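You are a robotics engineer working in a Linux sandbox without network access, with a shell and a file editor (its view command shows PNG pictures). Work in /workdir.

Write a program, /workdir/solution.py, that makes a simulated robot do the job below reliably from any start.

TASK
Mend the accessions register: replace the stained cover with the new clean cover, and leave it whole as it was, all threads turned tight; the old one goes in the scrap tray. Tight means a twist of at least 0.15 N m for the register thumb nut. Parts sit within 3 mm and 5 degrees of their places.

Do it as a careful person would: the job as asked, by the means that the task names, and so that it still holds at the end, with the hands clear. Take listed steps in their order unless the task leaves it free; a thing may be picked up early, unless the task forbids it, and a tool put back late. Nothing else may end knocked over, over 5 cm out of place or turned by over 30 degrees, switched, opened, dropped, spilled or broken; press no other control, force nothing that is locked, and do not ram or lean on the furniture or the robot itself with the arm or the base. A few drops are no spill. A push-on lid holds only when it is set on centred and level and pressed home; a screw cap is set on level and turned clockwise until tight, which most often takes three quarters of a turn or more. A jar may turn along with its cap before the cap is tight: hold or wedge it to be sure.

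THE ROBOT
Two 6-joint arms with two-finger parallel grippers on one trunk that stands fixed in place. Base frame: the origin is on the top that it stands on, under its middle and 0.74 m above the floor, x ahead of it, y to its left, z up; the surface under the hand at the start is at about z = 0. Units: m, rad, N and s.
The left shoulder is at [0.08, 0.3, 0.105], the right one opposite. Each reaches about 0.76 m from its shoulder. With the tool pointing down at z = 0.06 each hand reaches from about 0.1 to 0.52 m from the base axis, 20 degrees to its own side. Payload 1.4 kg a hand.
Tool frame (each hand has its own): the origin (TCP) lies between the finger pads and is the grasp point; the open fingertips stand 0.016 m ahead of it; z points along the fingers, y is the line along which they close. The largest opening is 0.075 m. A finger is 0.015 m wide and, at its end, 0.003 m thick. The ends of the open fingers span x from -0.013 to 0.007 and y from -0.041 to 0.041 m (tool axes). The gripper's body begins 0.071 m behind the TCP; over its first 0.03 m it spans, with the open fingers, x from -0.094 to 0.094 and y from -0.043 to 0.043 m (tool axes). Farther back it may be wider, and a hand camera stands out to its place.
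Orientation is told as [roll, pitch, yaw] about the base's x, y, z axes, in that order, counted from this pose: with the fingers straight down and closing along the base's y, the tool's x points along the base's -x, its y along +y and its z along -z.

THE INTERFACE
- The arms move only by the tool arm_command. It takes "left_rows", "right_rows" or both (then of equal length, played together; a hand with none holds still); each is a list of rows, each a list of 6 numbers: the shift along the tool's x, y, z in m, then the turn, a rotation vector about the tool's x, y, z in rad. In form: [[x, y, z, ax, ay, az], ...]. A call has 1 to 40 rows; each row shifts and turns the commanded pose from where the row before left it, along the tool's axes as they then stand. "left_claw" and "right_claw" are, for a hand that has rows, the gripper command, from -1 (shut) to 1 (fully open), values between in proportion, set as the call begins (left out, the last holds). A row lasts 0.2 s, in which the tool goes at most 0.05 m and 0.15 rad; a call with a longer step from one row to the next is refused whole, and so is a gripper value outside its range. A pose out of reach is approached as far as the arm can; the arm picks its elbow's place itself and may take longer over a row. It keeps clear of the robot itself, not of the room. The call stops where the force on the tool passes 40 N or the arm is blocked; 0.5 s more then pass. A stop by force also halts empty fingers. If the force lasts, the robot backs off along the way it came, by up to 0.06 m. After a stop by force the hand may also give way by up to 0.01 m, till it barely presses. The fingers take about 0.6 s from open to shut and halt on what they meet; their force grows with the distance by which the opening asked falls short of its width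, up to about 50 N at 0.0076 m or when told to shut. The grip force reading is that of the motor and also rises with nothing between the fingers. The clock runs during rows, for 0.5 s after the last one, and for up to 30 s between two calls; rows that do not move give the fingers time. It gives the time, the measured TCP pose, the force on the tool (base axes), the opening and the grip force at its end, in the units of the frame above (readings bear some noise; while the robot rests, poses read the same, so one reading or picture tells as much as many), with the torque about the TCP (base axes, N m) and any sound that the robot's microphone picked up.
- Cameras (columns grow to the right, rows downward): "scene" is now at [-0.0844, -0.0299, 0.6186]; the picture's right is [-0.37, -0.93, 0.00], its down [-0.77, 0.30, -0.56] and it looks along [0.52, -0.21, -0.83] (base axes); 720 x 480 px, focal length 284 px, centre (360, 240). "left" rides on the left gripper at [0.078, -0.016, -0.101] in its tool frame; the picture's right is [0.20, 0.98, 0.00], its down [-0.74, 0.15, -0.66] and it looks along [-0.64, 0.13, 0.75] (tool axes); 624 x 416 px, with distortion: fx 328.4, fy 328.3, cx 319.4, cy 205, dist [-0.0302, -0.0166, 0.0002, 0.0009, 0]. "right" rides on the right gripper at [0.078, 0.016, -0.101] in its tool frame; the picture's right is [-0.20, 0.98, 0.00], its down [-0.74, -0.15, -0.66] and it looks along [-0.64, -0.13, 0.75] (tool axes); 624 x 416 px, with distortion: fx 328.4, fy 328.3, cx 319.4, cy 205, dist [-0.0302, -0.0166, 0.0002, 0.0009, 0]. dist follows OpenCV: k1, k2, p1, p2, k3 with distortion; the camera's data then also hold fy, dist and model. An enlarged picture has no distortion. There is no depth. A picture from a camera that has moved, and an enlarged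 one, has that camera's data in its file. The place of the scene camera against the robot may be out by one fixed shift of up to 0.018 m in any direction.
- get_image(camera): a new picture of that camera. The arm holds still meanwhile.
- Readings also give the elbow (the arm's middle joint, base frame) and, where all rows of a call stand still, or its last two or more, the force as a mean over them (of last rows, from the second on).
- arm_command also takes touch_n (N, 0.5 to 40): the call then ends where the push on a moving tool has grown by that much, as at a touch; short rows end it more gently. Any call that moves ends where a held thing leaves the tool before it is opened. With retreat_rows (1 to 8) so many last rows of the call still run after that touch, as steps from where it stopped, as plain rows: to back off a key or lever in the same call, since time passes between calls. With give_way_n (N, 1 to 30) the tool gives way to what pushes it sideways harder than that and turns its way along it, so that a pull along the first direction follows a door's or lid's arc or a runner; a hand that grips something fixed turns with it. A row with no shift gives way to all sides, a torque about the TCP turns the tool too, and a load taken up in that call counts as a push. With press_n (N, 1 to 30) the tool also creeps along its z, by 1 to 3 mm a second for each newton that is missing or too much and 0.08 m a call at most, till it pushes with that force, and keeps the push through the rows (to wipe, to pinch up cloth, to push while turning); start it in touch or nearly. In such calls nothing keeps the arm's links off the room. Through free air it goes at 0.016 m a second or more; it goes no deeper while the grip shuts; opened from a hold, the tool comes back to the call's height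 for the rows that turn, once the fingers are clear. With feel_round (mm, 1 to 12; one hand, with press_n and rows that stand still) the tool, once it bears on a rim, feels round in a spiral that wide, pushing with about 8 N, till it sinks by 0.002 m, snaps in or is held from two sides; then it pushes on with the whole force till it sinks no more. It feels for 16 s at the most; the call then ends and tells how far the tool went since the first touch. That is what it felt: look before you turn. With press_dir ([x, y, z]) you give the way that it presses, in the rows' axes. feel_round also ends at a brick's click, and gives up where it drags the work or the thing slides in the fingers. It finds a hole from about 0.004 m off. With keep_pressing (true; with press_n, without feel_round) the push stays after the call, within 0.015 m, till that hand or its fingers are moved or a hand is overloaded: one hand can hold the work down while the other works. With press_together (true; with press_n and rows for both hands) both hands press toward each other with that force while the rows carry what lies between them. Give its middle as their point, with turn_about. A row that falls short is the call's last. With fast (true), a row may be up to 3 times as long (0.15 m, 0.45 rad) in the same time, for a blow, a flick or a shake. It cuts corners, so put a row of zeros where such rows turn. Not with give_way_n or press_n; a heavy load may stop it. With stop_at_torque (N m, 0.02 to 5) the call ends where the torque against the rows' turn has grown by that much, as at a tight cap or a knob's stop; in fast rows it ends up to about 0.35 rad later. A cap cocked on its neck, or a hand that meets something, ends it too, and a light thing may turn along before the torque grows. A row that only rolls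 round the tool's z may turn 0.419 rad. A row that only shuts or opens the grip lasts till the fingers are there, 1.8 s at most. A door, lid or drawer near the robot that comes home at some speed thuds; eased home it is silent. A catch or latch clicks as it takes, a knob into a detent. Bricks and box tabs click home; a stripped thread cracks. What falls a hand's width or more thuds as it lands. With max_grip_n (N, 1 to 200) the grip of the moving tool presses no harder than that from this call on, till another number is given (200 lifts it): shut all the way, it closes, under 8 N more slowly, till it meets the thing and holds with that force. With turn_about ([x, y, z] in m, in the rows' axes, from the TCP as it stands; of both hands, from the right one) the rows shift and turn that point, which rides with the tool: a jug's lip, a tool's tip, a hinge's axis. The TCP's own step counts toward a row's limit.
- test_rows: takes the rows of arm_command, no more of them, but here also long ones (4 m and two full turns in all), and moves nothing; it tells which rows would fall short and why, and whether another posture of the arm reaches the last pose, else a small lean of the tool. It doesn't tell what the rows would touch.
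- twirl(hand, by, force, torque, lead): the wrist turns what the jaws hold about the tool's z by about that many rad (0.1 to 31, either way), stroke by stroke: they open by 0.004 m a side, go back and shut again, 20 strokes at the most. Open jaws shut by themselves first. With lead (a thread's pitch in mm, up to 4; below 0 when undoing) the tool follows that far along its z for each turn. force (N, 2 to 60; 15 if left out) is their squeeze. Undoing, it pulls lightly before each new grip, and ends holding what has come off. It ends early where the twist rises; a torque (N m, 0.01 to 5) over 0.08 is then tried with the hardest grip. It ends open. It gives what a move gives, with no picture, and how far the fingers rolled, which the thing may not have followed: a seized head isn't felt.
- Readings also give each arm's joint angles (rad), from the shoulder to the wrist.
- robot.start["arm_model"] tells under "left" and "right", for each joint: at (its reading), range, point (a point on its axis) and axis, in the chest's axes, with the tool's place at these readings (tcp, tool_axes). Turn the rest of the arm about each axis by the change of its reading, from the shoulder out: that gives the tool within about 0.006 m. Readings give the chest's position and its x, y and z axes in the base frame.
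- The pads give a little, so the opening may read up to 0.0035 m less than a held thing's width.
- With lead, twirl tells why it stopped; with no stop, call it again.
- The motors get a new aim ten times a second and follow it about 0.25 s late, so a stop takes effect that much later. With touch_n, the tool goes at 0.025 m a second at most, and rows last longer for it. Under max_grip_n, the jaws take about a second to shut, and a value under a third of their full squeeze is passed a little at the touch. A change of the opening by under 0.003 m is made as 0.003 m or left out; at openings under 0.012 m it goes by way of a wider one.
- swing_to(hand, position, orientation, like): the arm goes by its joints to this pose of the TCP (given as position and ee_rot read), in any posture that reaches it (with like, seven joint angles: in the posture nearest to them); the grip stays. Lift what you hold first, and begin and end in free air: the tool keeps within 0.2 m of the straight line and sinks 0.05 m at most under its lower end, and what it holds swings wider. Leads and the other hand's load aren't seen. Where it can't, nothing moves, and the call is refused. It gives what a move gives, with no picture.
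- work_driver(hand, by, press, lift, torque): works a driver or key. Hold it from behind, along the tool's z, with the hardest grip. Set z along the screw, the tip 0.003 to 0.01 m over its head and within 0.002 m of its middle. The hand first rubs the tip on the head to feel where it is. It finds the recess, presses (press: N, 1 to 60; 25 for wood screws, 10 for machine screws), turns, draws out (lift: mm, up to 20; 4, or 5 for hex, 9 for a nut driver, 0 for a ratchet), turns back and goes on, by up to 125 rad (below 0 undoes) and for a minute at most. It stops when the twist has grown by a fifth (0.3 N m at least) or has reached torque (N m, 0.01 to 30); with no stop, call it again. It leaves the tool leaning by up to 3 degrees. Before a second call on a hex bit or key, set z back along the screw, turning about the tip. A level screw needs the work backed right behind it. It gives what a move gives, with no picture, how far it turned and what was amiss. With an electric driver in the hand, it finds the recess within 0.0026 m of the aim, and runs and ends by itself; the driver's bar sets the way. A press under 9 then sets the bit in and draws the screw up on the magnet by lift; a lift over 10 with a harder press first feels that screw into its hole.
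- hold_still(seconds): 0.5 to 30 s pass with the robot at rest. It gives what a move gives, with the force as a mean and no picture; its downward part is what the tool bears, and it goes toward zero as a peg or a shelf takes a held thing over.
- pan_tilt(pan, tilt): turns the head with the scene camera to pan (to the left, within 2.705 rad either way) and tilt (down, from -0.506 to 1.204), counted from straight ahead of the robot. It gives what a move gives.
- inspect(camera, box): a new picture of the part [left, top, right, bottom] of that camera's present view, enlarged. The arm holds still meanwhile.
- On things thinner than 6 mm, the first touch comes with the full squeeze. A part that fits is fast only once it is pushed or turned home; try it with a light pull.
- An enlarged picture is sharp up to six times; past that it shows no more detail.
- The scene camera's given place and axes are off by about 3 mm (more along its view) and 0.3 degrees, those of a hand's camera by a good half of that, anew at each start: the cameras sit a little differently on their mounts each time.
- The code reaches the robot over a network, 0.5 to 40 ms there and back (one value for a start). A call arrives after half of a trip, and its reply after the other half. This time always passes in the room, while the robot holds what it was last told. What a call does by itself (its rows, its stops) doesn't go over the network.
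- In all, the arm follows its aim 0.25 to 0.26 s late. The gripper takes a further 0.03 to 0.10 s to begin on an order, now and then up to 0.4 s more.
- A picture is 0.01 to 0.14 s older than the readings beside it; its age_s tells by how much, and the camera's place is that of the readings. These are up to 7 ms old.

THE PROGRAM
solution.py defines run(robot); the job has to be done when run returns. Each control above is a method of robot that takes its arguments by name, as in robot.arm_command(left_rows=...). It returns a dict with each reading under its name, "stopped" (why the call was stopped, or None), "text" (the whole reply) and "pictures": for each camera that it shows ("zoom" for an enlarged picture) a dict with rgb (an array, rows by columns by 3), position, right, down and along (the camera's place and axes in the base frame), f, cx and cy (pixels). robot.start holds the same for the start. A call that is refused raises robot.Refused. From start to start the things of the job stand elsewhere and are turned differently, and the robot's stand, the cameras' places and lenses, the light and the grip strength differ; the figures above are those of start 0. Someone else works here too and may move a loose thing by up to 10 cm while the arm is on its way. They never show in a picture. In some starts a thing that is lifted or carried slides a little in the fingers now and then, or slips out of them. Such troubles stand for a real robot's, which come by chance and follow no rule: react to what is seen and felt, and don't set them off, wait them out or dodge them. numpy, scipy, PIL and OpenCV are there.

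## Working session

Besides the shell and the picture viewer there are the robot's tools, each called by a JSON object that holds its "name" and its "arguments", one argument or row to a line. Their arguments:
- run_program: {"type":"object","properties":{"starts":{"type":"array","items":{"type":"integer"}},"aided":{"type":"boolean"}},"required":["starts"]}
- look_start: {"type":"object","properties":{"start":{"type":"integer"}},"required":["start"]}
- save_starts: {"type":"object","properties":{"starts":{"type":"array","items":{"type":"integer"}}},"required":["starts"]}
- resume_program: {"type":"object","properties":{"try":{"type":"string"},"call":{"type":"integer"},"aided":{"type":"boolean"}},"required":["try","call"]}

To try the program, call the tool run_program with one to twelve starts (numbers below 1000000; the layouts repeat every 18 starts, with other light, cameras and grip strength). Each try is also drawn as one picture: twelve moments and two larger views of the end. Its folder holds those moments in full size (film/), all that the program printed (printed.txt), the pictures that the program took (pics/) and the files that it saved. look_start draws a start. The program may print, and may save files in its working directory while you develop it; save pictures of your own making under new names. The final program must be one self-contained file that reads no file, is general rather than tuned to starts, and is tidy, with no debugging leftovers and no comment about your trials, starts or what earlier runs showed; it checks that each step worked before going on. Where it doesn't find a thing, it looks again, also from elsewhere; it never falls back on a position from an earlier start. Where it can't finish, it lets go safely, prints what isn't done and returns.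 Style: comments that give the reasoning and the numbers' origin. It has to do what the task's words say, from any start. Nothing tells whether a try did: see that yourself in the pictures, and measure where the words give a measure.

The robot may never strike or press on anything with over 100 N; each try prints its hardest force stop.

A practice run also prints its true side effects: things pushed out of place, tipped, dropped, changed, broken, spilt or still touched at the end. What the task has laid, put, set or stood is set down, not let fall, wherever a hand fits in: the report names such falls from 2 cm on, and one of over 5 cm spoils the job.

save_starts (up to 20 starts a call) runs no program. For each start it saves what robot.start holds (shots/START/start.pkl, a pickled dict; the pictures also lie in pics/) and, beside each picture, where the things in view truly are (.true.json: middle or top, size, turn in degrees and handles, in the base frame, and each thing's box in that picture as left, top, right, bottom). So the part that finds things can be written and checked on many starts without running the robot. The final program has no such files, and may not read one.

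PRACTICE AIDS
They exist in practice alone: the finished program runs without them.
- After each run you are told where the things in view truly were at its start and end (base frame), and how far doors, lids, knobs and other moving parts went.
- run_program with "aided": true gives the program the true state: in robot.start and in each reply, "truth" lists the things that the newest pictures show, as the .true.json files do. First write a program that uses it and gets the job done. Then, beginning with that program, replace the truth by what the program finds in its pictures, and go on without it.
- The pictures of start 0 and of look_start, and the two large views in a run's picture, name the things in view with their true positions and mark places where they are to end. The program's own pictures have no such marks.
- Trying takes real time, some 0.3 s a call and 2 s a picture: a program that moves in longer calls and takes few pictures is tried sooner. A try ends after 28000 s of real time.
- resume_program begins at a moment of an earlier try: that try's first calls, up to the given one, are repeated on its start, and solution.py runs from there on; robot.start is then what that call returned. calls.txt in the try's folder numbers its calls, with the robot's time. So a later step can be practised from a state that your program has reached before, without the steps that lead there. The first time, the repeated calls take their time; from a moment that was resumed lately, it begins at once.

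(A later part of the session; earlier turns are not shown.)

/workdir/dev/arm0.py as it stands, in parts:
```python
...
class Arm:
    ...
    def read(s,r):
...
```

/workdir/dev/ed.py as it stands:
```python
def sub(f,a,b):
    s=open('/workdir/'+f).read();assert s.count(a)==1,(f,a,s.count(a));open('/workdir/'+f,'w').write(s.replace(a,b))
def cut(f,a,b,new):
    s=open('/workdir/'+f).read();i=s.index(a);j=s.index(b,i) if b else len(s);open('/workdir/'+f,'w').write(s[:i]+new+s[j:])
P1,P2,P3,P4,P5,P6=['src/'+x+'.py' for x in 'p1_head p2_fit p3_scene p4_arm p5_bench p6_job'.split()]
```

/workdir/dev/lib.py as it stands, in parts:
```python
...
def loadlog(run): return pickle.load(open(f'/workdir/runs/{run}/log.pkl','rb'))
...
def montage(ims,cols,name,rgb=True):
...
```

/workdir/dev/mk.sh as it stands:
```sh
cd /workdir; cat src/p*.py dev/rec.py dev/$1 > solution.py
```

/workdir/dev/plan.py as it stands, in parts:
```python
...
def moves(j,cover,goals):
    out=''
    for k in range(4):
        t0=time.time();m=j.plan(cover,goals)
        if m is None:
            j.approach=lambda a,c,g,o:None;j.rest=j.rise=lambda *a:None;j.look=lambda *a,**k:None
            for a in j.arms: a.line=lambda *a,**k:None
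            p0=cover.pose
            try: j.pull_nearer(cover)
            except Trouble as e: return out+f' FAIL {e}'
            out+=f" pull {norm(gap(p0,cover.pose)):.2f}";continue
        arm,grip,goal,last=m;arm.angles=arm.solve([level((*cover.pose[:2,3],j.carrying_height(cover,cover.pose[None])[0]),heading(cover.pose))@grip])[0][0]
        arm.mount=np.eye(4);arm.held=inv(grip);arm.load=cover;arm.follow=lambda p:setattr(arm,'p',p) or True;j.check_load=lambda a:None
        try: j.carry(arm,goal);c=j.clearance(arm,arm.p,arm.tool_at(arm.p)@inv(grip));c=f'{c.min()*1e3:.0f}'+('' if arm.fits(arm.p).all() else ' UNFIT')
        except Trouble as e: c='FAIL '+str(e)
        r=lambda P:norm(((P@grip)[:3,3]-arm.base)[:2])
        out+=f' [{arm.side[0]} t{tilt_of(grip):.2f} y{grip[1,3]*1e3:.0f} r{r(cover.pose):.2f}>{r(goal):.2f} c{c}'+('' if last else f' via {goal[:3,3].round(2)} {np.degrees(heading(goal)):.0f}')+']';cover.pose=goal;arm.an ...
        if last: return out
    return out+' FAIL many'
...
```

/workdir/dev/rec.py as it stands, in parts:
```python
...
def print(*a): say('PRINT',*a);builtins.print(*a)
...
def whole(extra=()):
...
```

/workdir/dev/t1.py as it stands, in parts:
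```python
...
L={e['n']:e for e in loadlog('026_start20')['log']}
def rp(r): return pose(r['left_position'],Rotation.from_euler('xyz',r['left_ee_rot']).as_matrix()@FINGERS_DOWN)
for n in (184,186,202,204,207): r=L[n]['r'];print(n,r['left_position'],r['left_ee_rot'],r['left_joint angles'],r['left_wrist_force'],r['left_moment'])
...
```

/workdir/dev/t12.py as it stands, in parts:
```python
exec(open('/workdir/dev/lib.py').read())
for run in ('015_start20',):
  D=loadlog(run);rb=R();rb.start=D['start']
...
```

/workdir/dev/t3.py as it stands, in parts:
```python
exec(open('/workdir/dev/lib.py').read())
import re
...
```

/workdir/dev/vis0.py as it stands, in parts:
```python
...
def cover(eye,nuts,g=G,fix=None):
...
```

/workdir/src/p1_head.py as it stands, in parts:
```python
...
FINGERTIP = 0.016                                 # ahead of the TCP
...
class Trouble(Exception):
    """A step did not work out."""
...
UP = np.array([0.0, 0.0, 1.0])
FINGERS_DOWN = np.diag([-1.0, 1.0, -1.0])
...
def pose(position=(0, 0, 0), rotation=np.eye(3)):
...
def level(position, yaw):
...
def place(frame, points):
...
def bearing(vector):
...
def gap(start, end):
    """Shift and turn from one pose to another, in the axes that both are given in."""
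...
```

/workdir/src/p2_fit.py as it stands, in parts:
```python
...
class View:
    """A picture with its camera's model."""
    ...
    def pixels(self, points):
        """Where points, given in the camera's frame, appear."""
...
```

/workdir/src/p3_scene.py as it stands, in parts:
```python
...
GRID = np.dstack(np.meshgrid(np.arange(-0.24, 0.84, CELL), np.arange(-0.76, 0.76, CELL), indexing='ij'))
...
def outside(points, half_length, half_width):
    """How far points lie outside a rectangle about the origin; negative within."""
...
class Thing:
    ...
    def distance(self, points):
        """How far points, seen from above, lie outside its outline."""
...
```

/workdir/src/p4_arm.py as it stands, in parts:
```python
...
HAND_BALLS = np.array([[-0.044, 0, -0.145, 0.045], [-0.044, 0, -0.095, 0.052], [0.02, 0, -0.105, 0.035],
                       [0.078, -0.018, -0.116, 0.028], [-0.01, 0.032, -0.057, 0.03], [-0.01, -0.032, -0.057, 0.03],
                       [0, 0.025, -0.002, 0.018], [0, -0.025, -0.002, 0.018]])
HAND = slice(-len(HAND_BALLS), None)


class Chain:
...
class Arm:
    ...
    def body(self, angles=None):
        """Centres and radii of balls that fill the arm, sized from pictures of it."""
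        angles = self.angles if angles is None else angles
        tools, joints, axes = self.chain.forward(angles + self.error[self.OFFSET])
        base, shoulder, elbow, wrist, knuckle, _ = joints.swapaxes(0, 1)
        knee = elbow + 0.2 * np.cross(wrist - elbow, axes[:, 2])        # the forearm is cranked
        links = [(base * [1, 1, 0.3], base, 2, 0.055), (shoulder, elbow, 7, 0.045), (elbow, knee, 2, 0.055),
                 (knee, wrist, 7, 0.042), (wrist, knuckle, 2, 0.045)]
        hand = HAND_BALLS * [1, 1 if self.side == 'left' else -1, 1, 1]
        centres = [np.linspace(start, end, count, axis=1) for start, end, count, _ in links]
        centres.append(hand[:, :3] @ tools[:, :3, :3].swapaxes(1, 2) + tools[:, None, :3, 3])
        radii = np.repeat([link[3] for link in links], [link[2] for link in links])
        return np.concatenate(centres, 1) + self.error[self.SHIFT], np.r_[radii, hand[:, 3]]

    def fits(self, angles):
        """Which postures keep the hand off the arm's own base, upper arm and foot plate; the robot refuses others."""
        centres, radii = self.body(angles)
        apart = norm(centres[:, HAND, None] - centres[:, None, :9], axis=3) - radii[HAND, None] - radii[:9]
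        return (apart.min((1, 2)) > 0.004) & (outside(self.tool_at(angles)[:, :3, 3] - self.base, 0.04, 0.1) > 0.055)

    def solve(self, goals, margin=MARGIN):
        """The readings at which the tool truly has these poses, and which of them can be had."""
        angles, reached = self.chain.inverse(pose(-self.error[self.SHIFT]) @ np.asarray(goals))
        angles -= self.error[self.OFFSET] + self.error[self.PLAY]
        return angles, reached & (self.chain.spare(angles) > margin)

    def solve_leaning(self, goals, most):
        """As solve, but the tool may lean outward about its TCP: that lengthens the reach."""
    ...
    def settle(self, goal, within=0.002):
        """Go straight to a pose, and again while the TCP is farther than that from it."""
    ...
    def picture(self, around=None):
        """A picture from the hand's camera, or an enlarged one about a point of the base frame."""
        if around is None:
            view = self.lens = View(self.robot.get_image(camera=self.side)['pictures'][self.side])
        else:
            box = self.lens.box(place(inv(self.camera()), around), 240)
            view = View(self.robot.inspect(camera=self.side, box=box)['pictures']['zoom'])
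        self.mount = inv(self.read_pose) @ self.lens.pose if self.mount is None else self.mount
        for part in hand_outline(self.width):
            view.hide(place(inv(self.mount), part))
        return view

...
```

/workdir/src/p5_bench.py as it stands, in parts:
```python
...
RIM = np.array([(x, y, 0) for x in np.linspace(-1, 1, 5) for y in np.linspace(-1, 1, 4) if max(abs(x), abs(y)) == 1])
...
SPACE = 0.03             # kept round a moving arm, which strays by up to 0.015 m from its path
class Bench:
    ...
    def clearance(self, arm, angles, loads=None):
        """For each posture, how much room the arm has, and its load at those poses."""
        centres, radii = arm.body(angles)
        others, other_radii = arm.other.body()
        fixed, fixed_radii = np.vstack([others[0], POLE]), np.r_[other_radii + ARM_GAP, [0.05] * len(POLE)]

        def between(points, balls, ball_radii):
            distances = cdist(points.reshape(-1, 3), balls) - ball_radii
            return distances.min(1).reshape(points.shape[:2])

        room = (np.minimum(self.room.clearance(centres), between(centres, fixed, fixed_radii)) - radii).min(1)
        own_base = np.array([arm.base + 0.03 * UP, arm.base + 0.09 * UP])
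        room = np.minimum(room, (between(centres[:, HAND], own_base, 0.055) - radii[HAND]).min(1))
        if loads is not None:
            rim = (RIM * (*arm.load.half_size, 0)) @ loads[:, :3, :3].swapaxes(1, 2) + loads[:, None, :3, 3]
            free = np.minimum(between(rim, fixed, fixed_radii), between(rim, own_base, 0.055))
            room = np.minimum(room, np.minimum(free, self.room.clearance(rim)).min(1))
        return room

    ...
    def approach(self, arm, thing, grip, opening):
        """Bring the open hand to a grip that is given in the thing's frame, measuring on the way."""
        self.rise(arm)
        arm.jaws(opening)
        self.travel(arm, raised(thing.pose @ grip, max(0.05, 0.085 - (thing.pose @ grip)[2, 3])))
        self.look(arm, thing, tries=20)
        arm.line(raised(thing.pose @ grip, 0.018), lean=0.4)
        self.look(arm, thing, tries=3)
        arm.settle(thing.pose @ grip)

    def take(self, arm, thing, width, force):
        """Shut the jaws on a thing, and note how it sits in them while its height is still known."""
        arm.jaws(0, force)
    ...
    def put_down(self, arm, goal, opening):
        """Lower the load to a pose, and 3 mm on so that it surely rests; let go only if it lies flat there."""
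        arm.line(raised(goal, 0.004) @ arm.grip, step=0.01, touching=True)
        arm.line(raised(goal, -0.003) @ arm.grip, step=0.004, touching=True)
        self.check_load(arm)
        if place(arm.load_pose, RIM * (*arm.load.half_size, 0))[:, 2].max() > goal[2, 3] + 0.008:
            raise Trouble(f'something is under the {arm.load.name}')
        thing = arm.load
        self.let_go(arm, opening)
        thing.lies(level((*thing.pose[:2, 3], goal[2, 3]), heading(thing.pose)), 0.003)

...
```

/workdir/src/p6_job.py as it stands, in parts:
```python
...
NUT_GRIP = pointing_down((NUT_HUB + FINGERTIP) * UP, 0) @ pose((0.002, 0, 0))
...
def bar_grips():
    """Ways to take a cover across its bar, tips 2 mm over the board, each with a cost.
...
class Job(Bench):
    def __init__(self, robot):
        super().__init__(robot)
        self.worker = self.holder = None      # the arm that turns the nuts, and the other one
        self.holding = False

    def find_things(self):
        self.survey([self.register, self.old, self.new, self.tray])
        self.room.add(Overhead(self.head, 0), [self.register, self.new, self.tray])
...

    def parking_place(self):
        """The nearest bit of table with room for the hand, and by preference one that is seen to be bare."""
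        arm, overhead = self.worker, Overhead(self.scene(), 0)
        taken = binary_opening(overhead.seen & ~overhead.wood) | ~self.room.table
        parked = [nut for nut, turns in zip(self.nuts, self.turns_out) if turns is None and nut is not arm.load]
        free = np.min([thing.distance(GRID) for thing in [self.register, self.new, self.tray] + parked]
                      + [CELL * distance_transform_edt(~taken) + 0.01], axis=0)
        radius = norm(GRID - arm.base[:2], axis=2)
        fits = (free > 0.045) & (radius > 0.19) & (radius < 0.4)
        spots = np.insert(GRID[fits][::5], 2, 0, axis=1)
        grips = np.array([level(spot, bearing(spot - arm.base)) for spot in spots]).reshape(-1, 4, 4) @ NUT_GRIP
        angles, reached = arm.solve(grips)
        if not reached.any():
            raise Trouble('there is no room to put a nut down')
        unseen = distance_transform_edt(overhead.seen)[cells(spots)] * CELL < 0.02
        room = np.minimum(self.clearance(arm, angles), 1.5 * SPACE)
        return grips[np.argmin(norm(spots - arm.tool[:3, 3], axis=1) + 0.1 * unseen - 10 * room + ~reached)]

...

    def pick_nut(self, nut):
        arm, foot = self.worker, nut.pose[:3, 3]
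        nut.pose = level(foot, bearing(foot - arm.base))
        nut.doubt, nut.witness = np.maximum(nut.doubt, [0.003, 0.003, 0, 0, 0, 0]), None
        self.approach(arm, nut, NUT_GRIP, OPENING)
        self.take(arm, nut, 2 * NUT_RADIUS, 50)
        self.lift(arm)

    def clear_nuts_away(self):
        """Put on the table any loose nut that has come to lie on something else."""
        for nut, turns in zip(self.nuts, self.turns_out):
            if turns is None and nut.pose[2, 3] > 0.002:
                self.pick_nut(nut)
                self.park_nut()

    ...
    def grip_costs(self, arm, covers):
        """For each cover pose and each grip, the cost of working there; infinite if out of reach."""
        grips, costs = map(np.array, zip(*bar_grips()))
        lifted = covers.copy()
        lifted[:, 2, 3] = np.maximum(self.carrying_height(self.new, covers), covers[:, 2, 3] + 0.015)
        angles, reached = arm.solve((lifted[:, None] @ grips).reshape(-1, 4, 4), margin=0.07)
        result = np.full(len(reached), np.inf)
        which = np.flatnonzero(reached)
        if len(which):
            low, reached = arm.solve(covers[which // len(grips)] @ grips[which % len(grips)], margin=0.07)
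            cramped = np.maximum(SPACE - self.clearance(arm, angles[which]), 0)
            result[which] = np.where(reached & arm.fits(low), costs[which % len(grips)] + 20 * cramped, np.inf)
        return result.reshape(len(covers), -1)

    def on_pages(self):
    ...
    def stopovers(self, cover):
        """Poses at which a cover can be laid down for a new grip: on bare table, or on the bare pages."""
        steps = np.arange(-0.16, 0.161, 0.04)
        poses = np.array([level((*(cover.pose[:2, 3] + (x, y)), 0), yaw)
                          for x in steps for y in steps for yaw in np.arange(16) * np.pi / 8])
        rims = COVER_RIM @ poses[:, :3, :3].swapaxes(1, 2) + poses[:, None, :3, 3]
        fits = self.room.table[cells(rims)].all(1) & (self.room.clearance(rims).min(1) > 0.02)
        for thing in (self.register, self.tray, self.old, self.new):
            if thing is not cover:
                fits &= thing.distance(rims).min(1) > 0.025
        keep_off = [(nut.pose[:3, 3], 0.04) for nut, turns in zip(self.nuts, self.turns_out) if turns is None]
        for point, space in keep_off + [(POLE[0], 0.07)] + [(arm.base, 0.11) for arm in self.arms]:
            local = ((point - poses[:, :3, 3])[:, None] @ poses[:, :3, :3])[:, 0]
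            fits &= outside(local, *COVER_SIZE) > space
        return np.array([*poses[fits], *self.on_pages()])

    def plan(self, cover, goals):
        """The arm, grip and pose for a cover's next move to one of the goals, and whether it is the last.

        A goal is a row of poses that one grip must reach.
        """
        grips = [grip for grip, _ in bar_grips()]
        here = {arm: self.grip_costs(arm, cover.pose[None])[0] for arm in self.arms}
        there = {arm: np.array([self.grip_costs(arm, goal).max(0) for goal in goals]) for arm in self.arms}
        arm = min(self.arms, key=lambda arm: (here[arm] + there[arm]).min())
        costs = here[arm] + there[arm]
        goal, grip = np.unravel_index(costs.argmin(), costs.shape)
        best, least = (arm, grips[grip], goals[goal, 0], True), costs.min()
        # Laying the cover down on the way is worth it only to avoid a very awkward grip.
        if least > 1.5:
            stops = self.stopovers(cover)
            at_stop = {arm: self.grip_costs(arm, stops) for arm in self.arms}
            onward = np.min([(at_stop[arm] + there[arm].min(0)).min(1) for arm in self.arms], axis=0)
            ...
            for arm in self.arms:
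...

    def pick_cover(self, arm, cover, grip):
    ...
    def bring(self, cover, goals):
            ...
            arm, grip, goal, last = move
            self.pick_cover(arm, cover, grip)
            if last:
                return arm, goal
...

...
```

```bash
cd /workdir; python - <<'E'
exec(open('/workdir/dev/ed.py').read())
cut(P4,"    def fits(self, angles):","    def solve(self, goals",'''    def own_room(self, angles):
        """How far the hand is from its own base, upper arm and foot plate. Below zero, the robot won't go on."""
        centres, radii = self.body(angles)
        apart = norm(centres[:, HAND, None] - centres[:, None, :9], axis=3) - radii[HAND, None] - radii[:9]
        tips = centres[:, -2:] - self.base
        plate = np.hypot(np.maximum(outside(tips, *FOOT_PLATE), 0), np.maximum(tips[..., 2] - 0.02, 0)) - 0.03
        return np.minimum(apart.min((1, 2)), plate.min(1))

''')
sub(P4,"HAND = slice(-len(HAND_BALLS), None)\n","HAND = slice(-len(HAND_BALLS), None)\nFOOT_PLATE = 0.055, 0.1\n")
sub(P5,"""        room = np.minimum(room, (between(centres[:, HAND], own_base, 0.055) - radii[HAND]).min(1))
""","")
sub(P5,"""        own_base = np.array([arm.base + 0.03 * UP, arm.base + 0.09 * UP])
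        if loads is not None:
""","""        room = np.minimum(room, arm.own_room(angles) + 0.005)
        if loads is not None:
            own_base = arm.base + np.outer((0.03, 0.09), UP)
""")
cut(P6,"            low, reached = arm.solve(covers[which","        return result.reshape",'''            low, reached = arm.solve(covers[which // len(grips)] @ grips[which % len(grips)], margin=0.07)
            own_room = arm.own_room(low)
            cramped = np.maximum(SPACE - np.minimum(self.clearance(arm, angles[which]), own_room + 0.005), 0)
            result[which] = np.where(reached & (own_room > 0.004), costs[which % len(grips)] + 25 * cramped, np.inf)
''')
E
sed -i '$d' dev/t3.py; echo "x=arm.own_room(A);show(x);print([(np.array(S[k][:5]).round(2),x[k].round(3),rr[k].round(3)) for k in np.argsort(-x)[:6]])" >> dev/t3.py; python dev/t3.py; sed -i "s/('' if arm.fits(arm.p).all() else ' UNFIT')/' o%.0f'%(arm.own_room(arm.p).min()*1e3)/" dev/plan.py; python dev/plan.py | cut -d'|' -f2 | cat -n | sed -n '3,4p;6p;10,11p;13p;15p'
```

```text
356 259
r [0.078 0.094 0.118 0.156 0.202]
[-18. -10.  -2.  10.  33.  43.]
[-19. -14.  -7.   8.  20.  21.]
[-28. -19.  -5.   2.   7.  19.]
[(array([0.03, 0.46, 1.95, 0.18, 0.02]), np.float64(0.019), np.float64(0.146)), (array([0.05, 0.18, 1.93, 0.3 , 0.02]), np.float64(0.014), np.float64(0.138)), (array([ 0.05, -0.03,  1.95, -0.29,  0.02]), np.float64(0.01), np.float64(0.13)), (array([0.05, 0.46, 1.65, 0.29, 0.02]), np.float64(0.01), np.float64(0.13)), (array([ 0.03, -1.  ,  0.55,  0.31,  0.06]), np.float64(0.009), np.float64(0.106)), (array([0.05, 1.1 , 0.87, 0.43, 0.06]), np.float64(0.007), np.float64(0.13))]
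     3	  [l t0.00 y2 r0.23>0.15 c34 o29 via [0.3  0.33 0.  ] 22] [l t0.00 y-2 r0.16>0.37 c37 o32]
     4	  [l t0.00 y-2 r0.14>0.37 c21 o16]
     6	  [r t0.15 y-4 r0.48>0.34 c25 o88]
    10	  [l t0.30 y-3 r0.16>0.17 c26 o21 via [0.29 0.42 0.  ] 45] [l t0.00 y-2 r0.17>0.31 c32 o46]
    11	  [l t0.15 y18 r0.12>0.34 c4 o-1]
    13	  [l t0.45 y-5 r0.14>0.32 c16 o13]
    15	  [l t0.00 y2 r0.20>0.16 c36 o31 via [0.27 0.43 0.  ] 45] [l t0.00 y-2 r0.16>0.28 c23 o18]
```

```bash
cd /workdir; python - <<'E'
exec(open('/workdir/dev/ed.py').read())
sub(P5,"        arm.settle(thing.pose @ grip)\n","""        arm.settle(thing.pose @ grip)
        if norm(gap(arm.tool, thing.pose @ grip)[:3]) > 0.008:
            raise Trouble(f'the {arm.side} hand cannot get down to the {thing.name}')
""")
sub(P5,"""        if place(arm.load_pose, RIM * (*arm.load.half_size, 0))[:, 2].max() > goal[2, 3] + 0.008:
            raise Trouble(f'something is under the {arm.load.name}')
        thing = arm.load
""","""        # At full reach the arm's errors alone seem to lift a cover's corner by up to 0.01 m.
        thing = arm.load
        rise = place(arm.load_pose, RIM * (*thing.half_size, 0))[:, 2].max() - goal[2, 3]
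        if rise > (0.008 if thing in self.nuts else 0.014):
            raise Trouble(f'something is under the {thing.name}')
""")
cut(P6,"    def pick_nut(self, nut):","        nut.doubt, nut.witness",'''    def pick_nut(self, nut):
        """The hand is turned about the nut only as far as it must be to give the fingers room."""
        arm, foot = self.worker, nut.pose[:3, 3]
        turns = np.linspace(-1.6, 1.6, 9)
        frames = np.array([level(foot, bearing(foot - arm.base) + turn) for turn in turns])
        angles, reached = arm.solve_leaning(frames @ NUT_GRIP, 0.3)
        fingers = foot + frames[:, None, :3, 1] * [[-0.03], [0.03]]
        beside = [thing for thing in (self.register, self.old, self.new, self.tray, *self.loose_nuts())
                  if thing.distance(foot) > 0]
        room = np.min([arm.own_room(angles)] + [thing.distance(fingers).min(1) for thing in beside], axis=0)
        nut.pose = frames[np.argmax(np.minimum(room, 0.015) - 0.001 * abs(turns) - ~reached)]
''')
sub(P6,"""        parked = [nut for nut, turns in zip(self.nuts, self.turns_out) if turns is None and nut is not arm.load]
        free = np.min([thing.distance(GRID) for thing in [self.register, self.new, self.tray] + parked]
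""","""        free = np.min([thing.distance(GRID) for thing in (self.register, self.new, self.tray, *self.loose_nuts())]
""")
sub(P6,"    def parking_place(self):","""    def loose_nuts(self):
        return [nut for nut, turns in zip(self.nuts, self.turns_out) if turns is None and nut is not self.worker.load]

    def parking_place(self):""")
sub(P6,"""        for nut, turns in zip(self.nuts, self.turns_out):
            if turns is None and nut.pose[2, 3] > 0.002:""","""        for nut in self.loose_nuts():
            if nut.pose[2, 3] > 0.002:""")
sub(P6,"""[(nut.pose[:3, 3], 0.04) for nut, turns in zip(self.nuts, self.turns_out) if turns is None]""","""[(nut.pose[:3, 3], 0.04) for nut in self.loose_nuts()]""")
sub(P6,"        self.holding = False\n\n    def find_things","        self.holding = False\n        self.missed = []                      # tool poses at which taking a cover has failed\n\n    def find_things")
sub(P6,"""        grips = [grip for grip, _ in bar_grips()]
        here = {arm: self.grip_costs(arm, cover.pose[None])[0] for arm in self.arms}
""","""        grips = np.array([grip for grip, _ in bar_grips()])
        shunned = sum(0.5 * (abs(cover.pose @ grips - tool) < 0.02).all((1, 2)) for tool in self.missed)
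        here = {arm: self.grip_costs(arm, cover.pose[None])[0] + shunned for arm in self.arms}
""")
sub(P6,"            self.pick_cover(arm, cover, grip)\n","            self.missed.append(cover.pose @ grip)\n            self.pick_cover(arm, cover, grip)\n            self.missed.pop()\n")
E
cat > dev/e11.py <<'E'
def go(): whole()
E
bash dev/mk.sh e11.py; python dev/plan.py | grep -c FAIL
```

```text
0
```

{"name": "run_program", "arguments": {
  "starts": [28,45,35,24]
}}

```text
start 28: the program ran to its end; ended at 40 s after 27 calls; force stops 0; side effects: none; picture: runs/032_start28/film.png
truly, at the start (base frame, m): accessions register middle [0.326, 0.023, 0.023], turned -67.0 degrees; clean cover middle [0.264, 0.304, 0.007], turned -5.0 degrees; register thumb nut middle [0.252, 0.09, 0.042], turned -67.0 degrees; register thumb nut middle [0.329, 0.123, 0.042], turned -67.0 degrees; stained cover middle [0.326, 0.023, 0.029], turned -67.0 degrees; scrap tray top [0.34, -0.28, 0.004], turned -90.0 degrees; scrap tray middle [0.34, -0.28, 0.012], turned -90.0 degrees; register leaflet middle [0.567, -0.005, 0.133], turned -92.0 degrees
truly, at the end (base frame, m): accessions register middle [0.326, 0.023, 0.023], turned -67.0 degrees; clean cover middle [0.264, 0.304, 0.007], turned -5.0 degrees; register thumb nut middle [0.252, 0.09, 0.042], turned -67.0 degrees; register thumb nut middle [0.329, 0.123, 0.042], turned -67.0 degrees; stained cover middle [0.326, 0.023, 0.029], turned -67.0 degrees; scrap tray top [0.34, -0.28, 0.004], turned -90.0 degrees; scrap tray middle [0.34, -0.28, 0.012], turned -90.0 degrees
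Trouble: the clean cover is out of reach
Trouble: the clean cover is out of reach
Trouble: the clean cover is out of reach
Trouble: the clean cover is out of reach
Trouble: the clean cover is out of reach
Trouble: the clean cover is out of reach
(most recent call last):
  File "solution.py", line 1937, in run
    try: go()
    def go(): whole()
  File "solution.py", line 1959, in whole
    return stages([step(n) for n in 'find_things draw_near_new_cover take_nuts_off scrap_old_cover fit_new_cover put_nuts_on tighten_in_turn check_all
  File "solution.py", line 1932, in stages
  File "solution.py", line 1957, in f
    if not j.attempt(getattr(j,name)): j.free_hands();raise Exception('gave up '+name)
Exception: gave up draw_near_new_cover

start 45: the program ran to its end; ended at 1026 s after 494 calls; force stops 0; side effects: none; picture: runs/032_start45/film.png
truly, at the start (base frame, m): accessions register middle [0.341, 0.112, 0.023], turned -93.0 degrees; clean cover middle [0.246, 0.377, 0.007], turned 71.0 degrees; register thumb nut middle [0.303, 0.204, 0.042], turned -93.0 degrees; register thumb nut middle [0.387, 0.201, 0.042], turned -93.0 degrees; stained cover middle [0.341, 0.112, 0.029], turned -93.0 degrees; scrap tray top [0.34, -0.23, 0.004], turned -90.0 degrees; scrap tray middle [0.34, -0.23, 0.012], turned -90.0 degrees; register leaflet middle [0.579, 0.176, 0.133], turned -94.0 degrees
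truly, at the end (base frame, m): accessions register middle [0.34, 0.105, 0.023], turned -94.0 degrees; clean cover middle [0.338, 0.105, 0.029], turned -94.0 degrees; register thumb nut middle [0.304, 0.199, 0.042], turned 122.0 degrees; register thumb nut middle [0.388, 0.193, 0.042], turned -12.0 degrees; stained cover middle [0.345, -0.243, 0.011], turned -91.0 degrees; scrap tray top [0.34, -0.23, 0.004], turned -90.0 degrees; scrap tray middle [0.34, -0.23, 0.012], turned -90.0 degrees; register leaflet middle [0.579, 0.176, 0.133], turned -94.0 degrees
Trouble: the clean cover has slipped

start 35: the program ran to its end; ended at 1166 s after 543 calls; force stops 0; side effects: none; picture: runs/032_start35/film.png
truly, at the start (base frame, m): accessions register middle [0.36, 0.19, 0.023], turned 172.0 degrees; clean cover middle [0.531, 0.451, 0.007], turned -113.0 degrees; register thumb nut middle [0.456, 0.219, 0.042], turned 172.0 degrees; register thumb nut middle [0.445, 0.136, 0.042], turned 172.0 degrees; stained cover middle [0.36, 0.19, 0.029], turned 172.0 degrees; scrap tray top [0.184, -0.085, 0.004], turned -135.0 degrees; scrap tray middle [0.184, -0.085, 0.012], turned -135.0 degrees; register leaflet middle [0.706, 0.079, 0.133], turned -129.0 degrees
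truly, at the end (base frame, m): accessions register middle [0.365, 0.19, 0.023], turned 172.0 degrees; clean cover middle [0.365, 0.192, 0.029], turned 171.0 degrees; register thumb nut middle [0.461, 0.219, 0.042], turned 140.0 degrees; register thumb nut middle [0.449, 0.136, 0.042], turned 4.0 degrees; stained cover middle [0.176, -0.093, 0.011], turned -136.0 degrees; scrap tray top [0.184, -0.085, 0.004], turned -135.0 degrees; scrap tray middle [0.184, -0.085, 0.012], turned -135.0 degrees
Trouble: the left hand cannot get down to the clean cover
Trouble: the stained cover has slipped
Trouble: the thumb nut cannot be found
Trouble: a thumb nut has slipped

start 24: the program ran to its end; ended at 357 s after 158 calls; force stops 0; side effects: none; picture: runs/032_start24/film.png
truly, at the start (base frame, m): accessions register middle [0.367, 0.085, 0.023], turned -131.0 degrees; clean cover middle [0.313, 0.432, 0.007], turned -46.0 degrees; register thumb nut middle [0.395, 0.181, 0.042], turned -131.0 degrees; register thumb nut middle [0.458, 0.126, 0.042], turned -131.0 degrees; stained cover middle [0.367, 0.085, 0.029], turned -131.0 degrees; scrap tray top [0.34, -0.23, 0.004], turned -90.0 degrees; scrap tray middle [0.34, -0.23, 0.012], turned -90.0 degrees; register leaflet middle [0.614, 0.13, 0.133], turned -90.0 degrees
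truly, at the end (base frame, m): accessions register middle [0.421, 0.127, 0.023], turned 156.0 degrees; clean cover middle [0.313, 0.432, 0.007], turned -46.0 degrees; register thumb nut middle [0.487, 0.051, 0.042], turned 156.0 degrees; stained cover middle [0.421, 0.127, 0.029], turned 156.0 degrees; scrap tray top [0.34, -0.23, 0.004], turned -90.0 degrees; register leaflet middle [0.642, 0.129, 0.133], turned -90.0 degrees; scrap tray middle [0.34, -0.23, 0.012], turned -90.0 degrees
Trouble: the jaws missed a thumb nut
Trouble: the register is not where it was
Trouble: the jaws missed a thumb nut
Trouble: the left hand cannot reach
Trouble: the left hand cannot reach
Trouble: the left hand cannot reach
en_in_turn check_all
  File "solution.py", line 1932, in stages
  File "solution.py", line 1957, in f
    if not j.attempt(getattr(j,name)): j.free_hands();raise Exception('gave up '+name)
  File "solution.py", line 1823, in free_hands
    self.rise(arm)
  File "solution.py", line 1122, in rise
    arm.line(raised(arm.tool, missing), step=0.015, lean=0.5)
  File "solution.py", line 756, in line
    raise Trouble(f'the {self.side} hand cannot reach')
<run_path>.Trouble: the left hand cannot reach
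```

```bash
cd /workdir; sed -e 's/  */ /g' runs/032_start24/trace.txt | cut -c1-125 | awk -F'[][ ]' '$2>=7 && $2<=84'
```

```text
[7 16] CHECKPOINT find_things call 7
[7 16] ===== draw_near_new_cover
[8 17] CHECKPOINT draw_near_new_cover call 8
[8 17] ===== take_nuts_off
[8 17] > reach_nut 0
[8 17] > hold
[8 17] > release
[10 25] mv r 29 tcp [320.7 49.5 112. ] miss [-6.3 -2.5 0. ] [ 4 2 -2 25 -10 3] w 75.100 F [-3.9 -6.9 -2.7] Mz -0.030
[11 25] fit register_edges OK 265 0.890 [-14.6 -9.5 -4.4] [ 2.1 1.8 -1.7]
[13 36] mv r 20 tcp [308.6 22.9 76.7] miss [-1.5 -0.9 -2.5] [4 5 1 4 6 5] w 0.000 F [3.5 3.5 0.6] Mz -0.020
[14 37] mv r 3 tcp [309.5 23.5 49.7] miss [-0.5 -0.4 -1.7] [-1 5 -2 5 -3 -2] w 0.000 F [-0.1 1.4 1.9] Mz -0.070
[15 39] mv r 4 T tcp [309.5 22.4 42. ] miss [-0.6 -1.5 7.6] [ -1 -10 -21 39 -1 -2] w 0.000 F [-2.8 0.5 12. ] Mz 0.030
[16 41] > approach left register 0.052
[18 48] mv l 21 tcp [393.5 191.5 104.1] miss [ 0.8 -3.4 -0.7] [ 5 9 -11 2 -6 4] w 52.000 F [-3.3 1.2 -1.8] Mz 0.060
[19 48] fit register_edges OK 171 0.560 [-6.8 14.4 14.5] [-3.1 -1.6 0.1]
[20 50] mv l 2 tcp [390.8 192.7 71.1] miss [-2.2 -1.9 -1.6] [ 7 3 3 2 -1 4] w 52.000 F [-0.8 -0.2 1. ] Mz 0.060
[21 50] fit register_edges OK 157 0.530 [-0.2 0.8 0.2] [-0. -0. 0.]
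[22 51] mv l 2 tcp [392.2 194.9 54.7] miss [-0.8 0.5 -0.1] [ 0 -1 2 2 -1 -3] w 52.000 F [-0.3 0.3 1.8] Mz 0.000
[22 51] > unscrew 0
[23 54] mv l 5 F tcp [410.5 188.8 56.6] miss [15.6 -5. 1.8] [ -6 3 -4 -64 0 -4] w 53.000 F [ 3.6 -2.4 0.8] Mz 0.030
[24 54] fit register_edges FAIL 18 0.090 [ 0.9 0.3 -0.1] [0. 0. 0.1]
[25 56] mv l 2 tcp [409.2 187.2 56.7] miss [14.4 -6.7 1.9] [ -1 2 -5 -60 -1 -3] w 53.000 F [ 4.6 -1.5 -1.3] Mz 0.000
[26 57] mv l 2 tcp [408.4 187.5 56.6] miss [13.6 -6.4 1.8] [ 0 2 -4 -58 0 -3] w 53.400 F [ 6.1 -3.1 -0.1] Mz 0.040
[27 58] mv l 2 tcp [402.3 190.5 57.9] miss [ 7.4 -3.3 3.1] [ -2 -7 -1 -31 -3 -3] w 53.400 F [ 8.4 -3.4 0. ] Mz 0.030
[29 65] mv l 16 F T tcp [390.2 205.2 58.2] miss [-3.5 14.7 3.4] [-14 -10 -11 45 52 7] w 23.800 F [4.9 0. 2.3] Mz -0.030
[30 70] mv l 16 F tcp [362.9 229.2 61.4] miss [-32. 35.3 5.9] [-25 -14 8 165 63 40] w 51.300 F [1.4 4. 5. ] Mz 0.180
[31 70] fit register_edges FAIL 31 0.090 [ 0.8 0.7 -1. ] [0.1 0.1 0.2]
[32 72] mv l 5 tcp [358.9 224.6 61.1] miss [-35.9 30.7 5.6] [-15 -10 2 183 47 24] w 51.300 F [-4.6 4.9 4.3] Mz 0.030
[33 74] mv l 5 tcp [363.4 220.5 60.1] miss [-31.5 26.6 4.6] [ -9 -9 2 159 47 25] w 51.000 F [-4. 6.7 12. ] Mz 0.060
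[34 76] mv l 4 tcp [412.3 181.4 54.4] miss [ 17.4 -12.5 -1.1] [ 3 7 1 -91 -17 1] w 51.300 F [-3. 5. 3.6] Mz 0.110
[35 79] PRINT Trouble: the jaws missed a thumb nut
[35 79] > start_afresh
[37 83] mv l 3 tcp [434.9 151.1 90. ] miss [13. -6.6 3.7] [ -3 -14 22 -86 -10 1] w 52.400 F [-0.6 0.2 -2.3] Mz 0.020
[37 83] > release
[39 86] mv r 4 tcp [309.6 28.5 86.9] miss [0.6 0.8 0.6] [ 0 -1 1 -5 1 1] w 0.000 F [-0.3 0.1 -2.2] Mz -0.020
[39 86] > survey 
[40 93] mv l 25 tcp [231. 322. 317.6] miss [ 3.5 9. -9.6] [-203 -8 53 -29 -190 -132] w 52.400 F [ 0.7 -1.3 -2.9] Mz 0.020
[41 99] mv r 20 tcp [ 231.2 -293. 337.6] miss [-2.1 -1.1 2.4] [-20 -10 -2 -1 -18 -14] w 0.000 F [ 0.5 1.9 -2.9] Mz 0.010
[44 100] fit register_edges OK 277 0.870 [ 2.7 3.6 -2. ] [-0. 0.1 0.5]
[45 100] fit cover_edges OK 393 0.950 [ 1.4 -1. -4.2] [-0.4 0.2 0.1]
[45 100] > reach_nut 0
[45 100] > hold
[45 100] > release
[46 105] mv l 7 tcp [232.7 317.8 318.4] miss [ 5.3 4.9 -8.8] [-167 3 41 -24 -171 -101] w 52.400 F [-0.5 2.1 -4. ] Mz -0.060
[48 114] mv r 29 tcp [335.2 44.1 114. ] miss [-2.5 -4. 2. ] [ 0 -5 2 18 1 -5] w 74.800 F [-4.2 -6.7 -2.5] Mz -0.050
[49 114] fit register_edges OK 262 0.910 [-2.1 0.1 0.5] [ 0.1 1. -1. ]
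[51 124] mv r 21 tcp [337.6 -16.5 75.9] miss [-0.4 -0.1 -4.9] [ 0 9 6 -8 -2 4] w 0.000 F [ 3. 4. -0.1] Mz -0.040
[52 126] mv r 2 tcp [337.6 -15.7 50.2] miss [-0.5 0.6 -2.7] [ 2 6 2 -6 0 5] w 0.000 F [ 0.4 -0.5 1.6] Mz -0.040
[53 128] mv r 4 T tcp [337.8 -16.7 42. ] miss [-0.2 -0.5 6.1] [ 1 -6 -18 28 3 1] w 0.000 F [-1.5 1.3 7.7] Mz -0.030
[54 130] > approach left register 0.052
[56 137] mv l 27 tcp [456.1 149.1 108.5] miss [-1.9 -1.5 3. ] [ 7 -9 3 5 2 -14] w 52.400 F [-5.1 3.2 -2.5] Mz 0.000
[57 137] fit register_edges OK 182 0.560 [-0.6 0.9 -0.8] [ 0.1 0.2 -0.3]
[58 139] mv l 2 tcp [457.1 149.1 68.9] miss [-0.4 -1.5 -4.7] [ 3 10 3 -6 0 2] w 52.400 F [ 5.5 -1.6 0.8] Mz -0.030
[59 139] fit register_edges OK 173 0.590 [ 1.1 1.2 -0.6] [-0.2 0.2 0. ]
[60 141] mv l 2 tcp [458. 148.6 51.2] miss [-0.1 -1.9 -4.7] [ 3 5 10 -14 -2 0] w 52.400 F [ 6.1 -3.3 0. ] Mz 0.000
[61 142] mv l 1 tcp [459.5 149.6 59.2] miss [ 1.6 -1. 3.5] [ 3 6 -23 15 6 2] w 52.400 F [-0.3 -0.7 -2.1] Mz 0.070
[62 143] mv l 1 tcp [455.1 149. 54.4] miss [-2.8 -1.7 -1.2] [ 2 -6 13 -4 -12 -8] w 52.400 F [ 5.7 -3.5 0.9] Mz 0.010
[62 143] > unscrew 0
[63 145] mv l 4 F tcp [460.8 151.5 58.2] miss [1.5 1.6 2.4] [ 1 -2 -4 2 13 4] w 52.400 F [ 4.1 -2.9 0.7] Mz 0.030
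[64 145] fit register_edges OK 78 0.440 [ 1.3 1.3 -0.4] [-0. 0.2 0.1]
[65 147] mv l 1 tcp [459.8 148.9 56.4] miss [ 0.6 -0.9 0.8] [ 5 1 -3 -1 10 4] w 52.400 F [ 4.2 -1.2 1.1] Mz 0.050
[67 153] mv l 16 F T tcp [456.2 145.2 56.9] miss [-1.7 -1.4 1.2] [ 0 -7 7 -3 -11 -6] w 23.500 F [3.2 0.5 1.5] Mz -0.070
[68 158] mv l 15 F tcp [461.9 154.9 57.3] miss [2.8 5.1 1. ] [-4 -1 2 -4 25 5] w 51.300 F [ 3.7 -1.4 1.3] Mz 0.020
[69 158] fit register_edges FAIL 68 0.190 [1. 1.2 0.4] [-0. -0.4 0.8]
[70 159] mv l 1 tcp [460.3 152.1 56.6] miss [1.2 2.2 0.5] [ 0 -1 2 -2 14 -2] w 51.300 F [ 0.3 1.5 -0.2] Mz 0.040
[72 166] mv l 16 F T tcp [458. 145.2 57.8] miss [ 0.1 -1.4 1.7] [ 4 -5 2 -5 3 -11] w 23.500 F [ 4.8 -1.4 1.7] Mz -0.060
[73 170] mv l 15 F tcp [456.3 148.2 57.2] miss [-2.9 -1.8 0.4] [ -1 -4 2 6 -20 0] w 51.700 F [ 4.7 -2.8 1.4] Mz 0.050
[74 170] fit register_edges FAIL 65 0.060 [-0.3 -0.1 -0.3] [ 0. -0.4 0.5]
[75 171] mv l 1 tcp [457.7 147.3 56.9] miss [-1.4 -2.6 0.1] [ 3 1 -3 5 -9 -7] w 51.700 F [-4.2 1.9 -0.5] Mz 0.040
[77 178] mv l 16 F T tcp [458.3 146.3 57.9] miss [ 0.5 -0.3 1.1] [ 2 -6 5 -8 6 -7] w 23.500 F [ 3. -1. 1.7] Mz -0.080
[78 182] mv l 15 F tcp [458.1 146.5 57.5] miss [-1. -3.4 0.1] [ 1 4 -9 7 -18 2] w 51.700 F [ 4.2 -3. 1.5] Mz 0.080
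[79 182] fit register_edges FAIL 67 0.050 [ 1.1 0.2 -0.6] [ 0. -0.3 0.8]
[80 184] mv l 1 tcp [459.9 148.5 57.5] miss [ 0.8 -1.4 0.1] [ 1 3 -5 -1 -3 0] w 51.700 F [ 5. -2.1 0.3] Mz 0.040
[82 190] mv l 16 F T tcp [458.3 145.9 58. ] miss [ 0.4 -0.7 0.5] [ 5 -2 -1 -2 8 -1] w 23.800 F [ 4.6 -1.2 2.2] Mz -0.050
[83 194] mv l 15 F tcp [458.3 147.2 57.5] miss [-0.8 -2.7 -0.5] [ 1 2 -3 0 -16 7] w 51.700 F [ 4.5 -2.4 0.9] Mz 0.050
[84 194] fit register_edges FAIL 67 0.080 [ 0. -0.2 -0.7] [ 0. -0.4 0.7]
```

View /workdir/runs/032_start24/film.png

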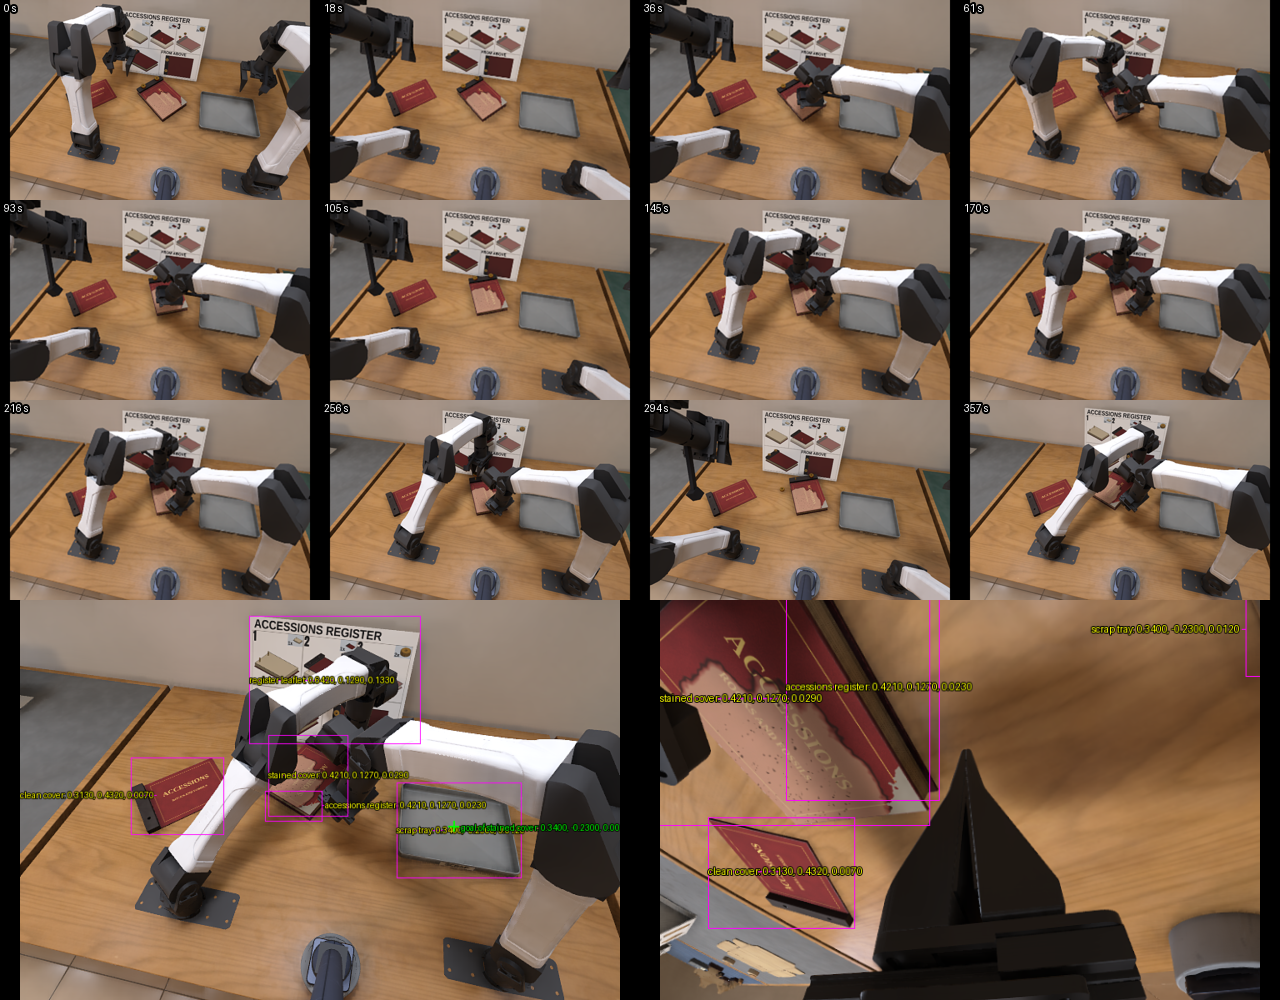

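```bash
cd /workdir; cat > dev/m.py <<'E'
import sys,cv2,numpy as np
run=sys.argv[1];ns=sys.argv[2:];ims=[cv2.resize(cv2.imread(f'/workdir/runs/{run}/f{int(n):03d}.jpg'),(624,416)) for n in ns]
for i,n in zip(ims,ns): cv2.putText(i,n,(5,20),0,.7,(255,255,0),2)
if len(ims)%2: ims.append(0*ims[0])
cv2.imwrite('/workdir/tmp/m.png',np.vstack([np.hstack(ims[k:k+2]) for k in range(0,len(ims),2)]))
E
python dev/m.py 032_start24 19 21 24 59 64 69
```

```text
(no output)
```

View /workdir/tmp/m.png

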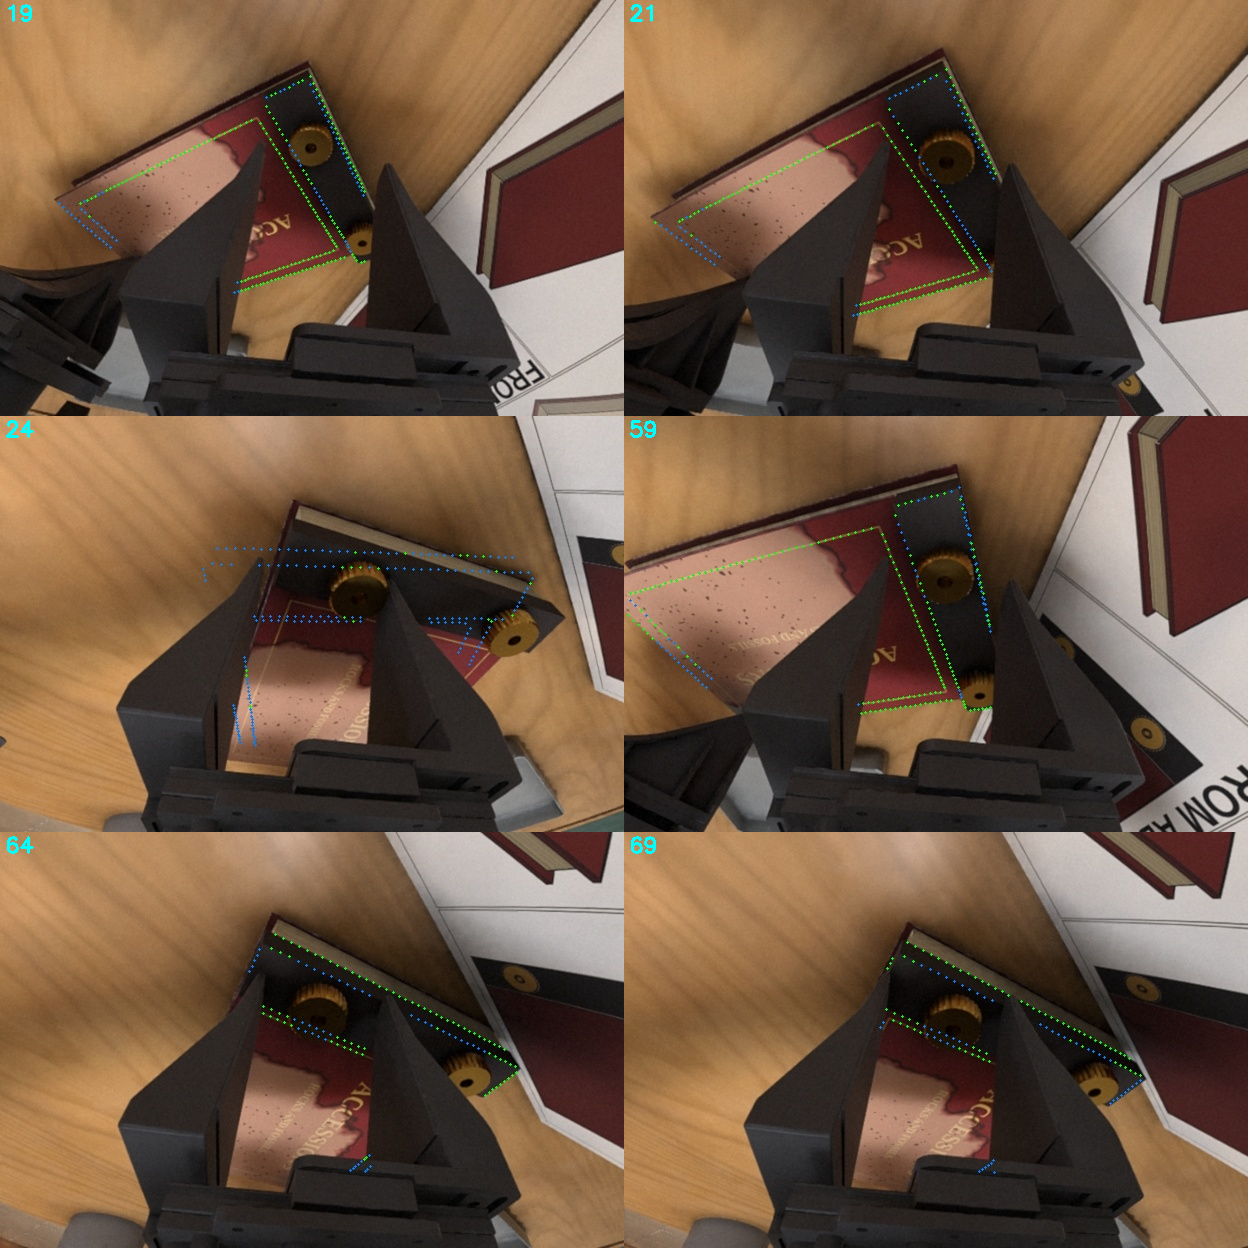

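```bash
cd /workdir; cat > dev/t5.py <<'E'
exec(open('/workdir/dev/lib.py').read())
ims=[]
for run in ['032_start24','032_start45','032_start35','029_start26','029_start27','015_start20','015_start31','013_start20','012_start33','012_start6','012_start8','012_start9']:
    try: L=loadlog(run)['log']
    except Exception as e: continue
    last=None;out=None
    for e in L:
        r=e['r']
        if 'time' in r and 'left_width' in r: last=r
        if e['name']=='get_image' and e['kw']['camera']=='left' and last['left_width']>.05:
            v=View(r['pictures']['left']);T=pose(last['left_position'],Rotation.from_euler('xyz',last['left_ee_rot']).as_matrix()@FINGERS_DOWN);M=inv(T)@v.pose;w=last['left_width']
            row=[]
            for s in (-1,1):
                u=v.pixels(place(inv(M),[-.002,s*(w/2+.001),FINGERTIP]));c=np.round(u).astype(int)
                im=v.image[c[1]-20:c[1]+20,c[0]-20:c[0]+20];im=cv2.resize(np.clip(im*1.6,0,255),None,fx=4,fy=4,interpolation=cv2.INTER_CUBIC)
                cv2.drawMarker(im,tuple(((u-c+20.5)*4).astype(int).tolist()),(0,255,0),0,10);row.append(im)
            im=np.hstack(row);cv2.putText(im,run[4:]+' %.1f'%(w*1e3),(3,14),0,.5,(255,255,0),1);ims.append(im);print(run,v.focal,M[:3,3]*1e3);break
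montage(ims,4,'tmp/m.png')
E
python dev/t5.py
```

```text
032_start24 [328.4 328.3] [  78.845  -15.26  -100.735]
032_start45 [328.4 328.3] [  78.707  -15.328 -100.528]
032_start35 [328.4 328.3] [  79.045  -15.367 -100.373]
029_start26 [328.4 328.3] [  78.635  -15.137 -100.708]
029_start27 [328.4 328.3] [  78.827  -15.084 -100.44 ]
015_start20 [328.4 328.3] [  78.762  -15.213 -100.339]
015_start31 [328.4 328.3] [  78.692  -15.176 -100.533]
013_start20 [328.4 328.3] [  78.787  -15.297 -100.336]
012_start33 [328.4 328.3] [  79.103  -15.321 -100.539]
012_start6 [328.4 328.3] [  78.81   -15.281 -100.672]
012_start8 [328.4 328.3] [  79.075  -15.257 -100.637]
012_start9 [328.4 328.3] [  78.93   -15.482 -100.443]
```

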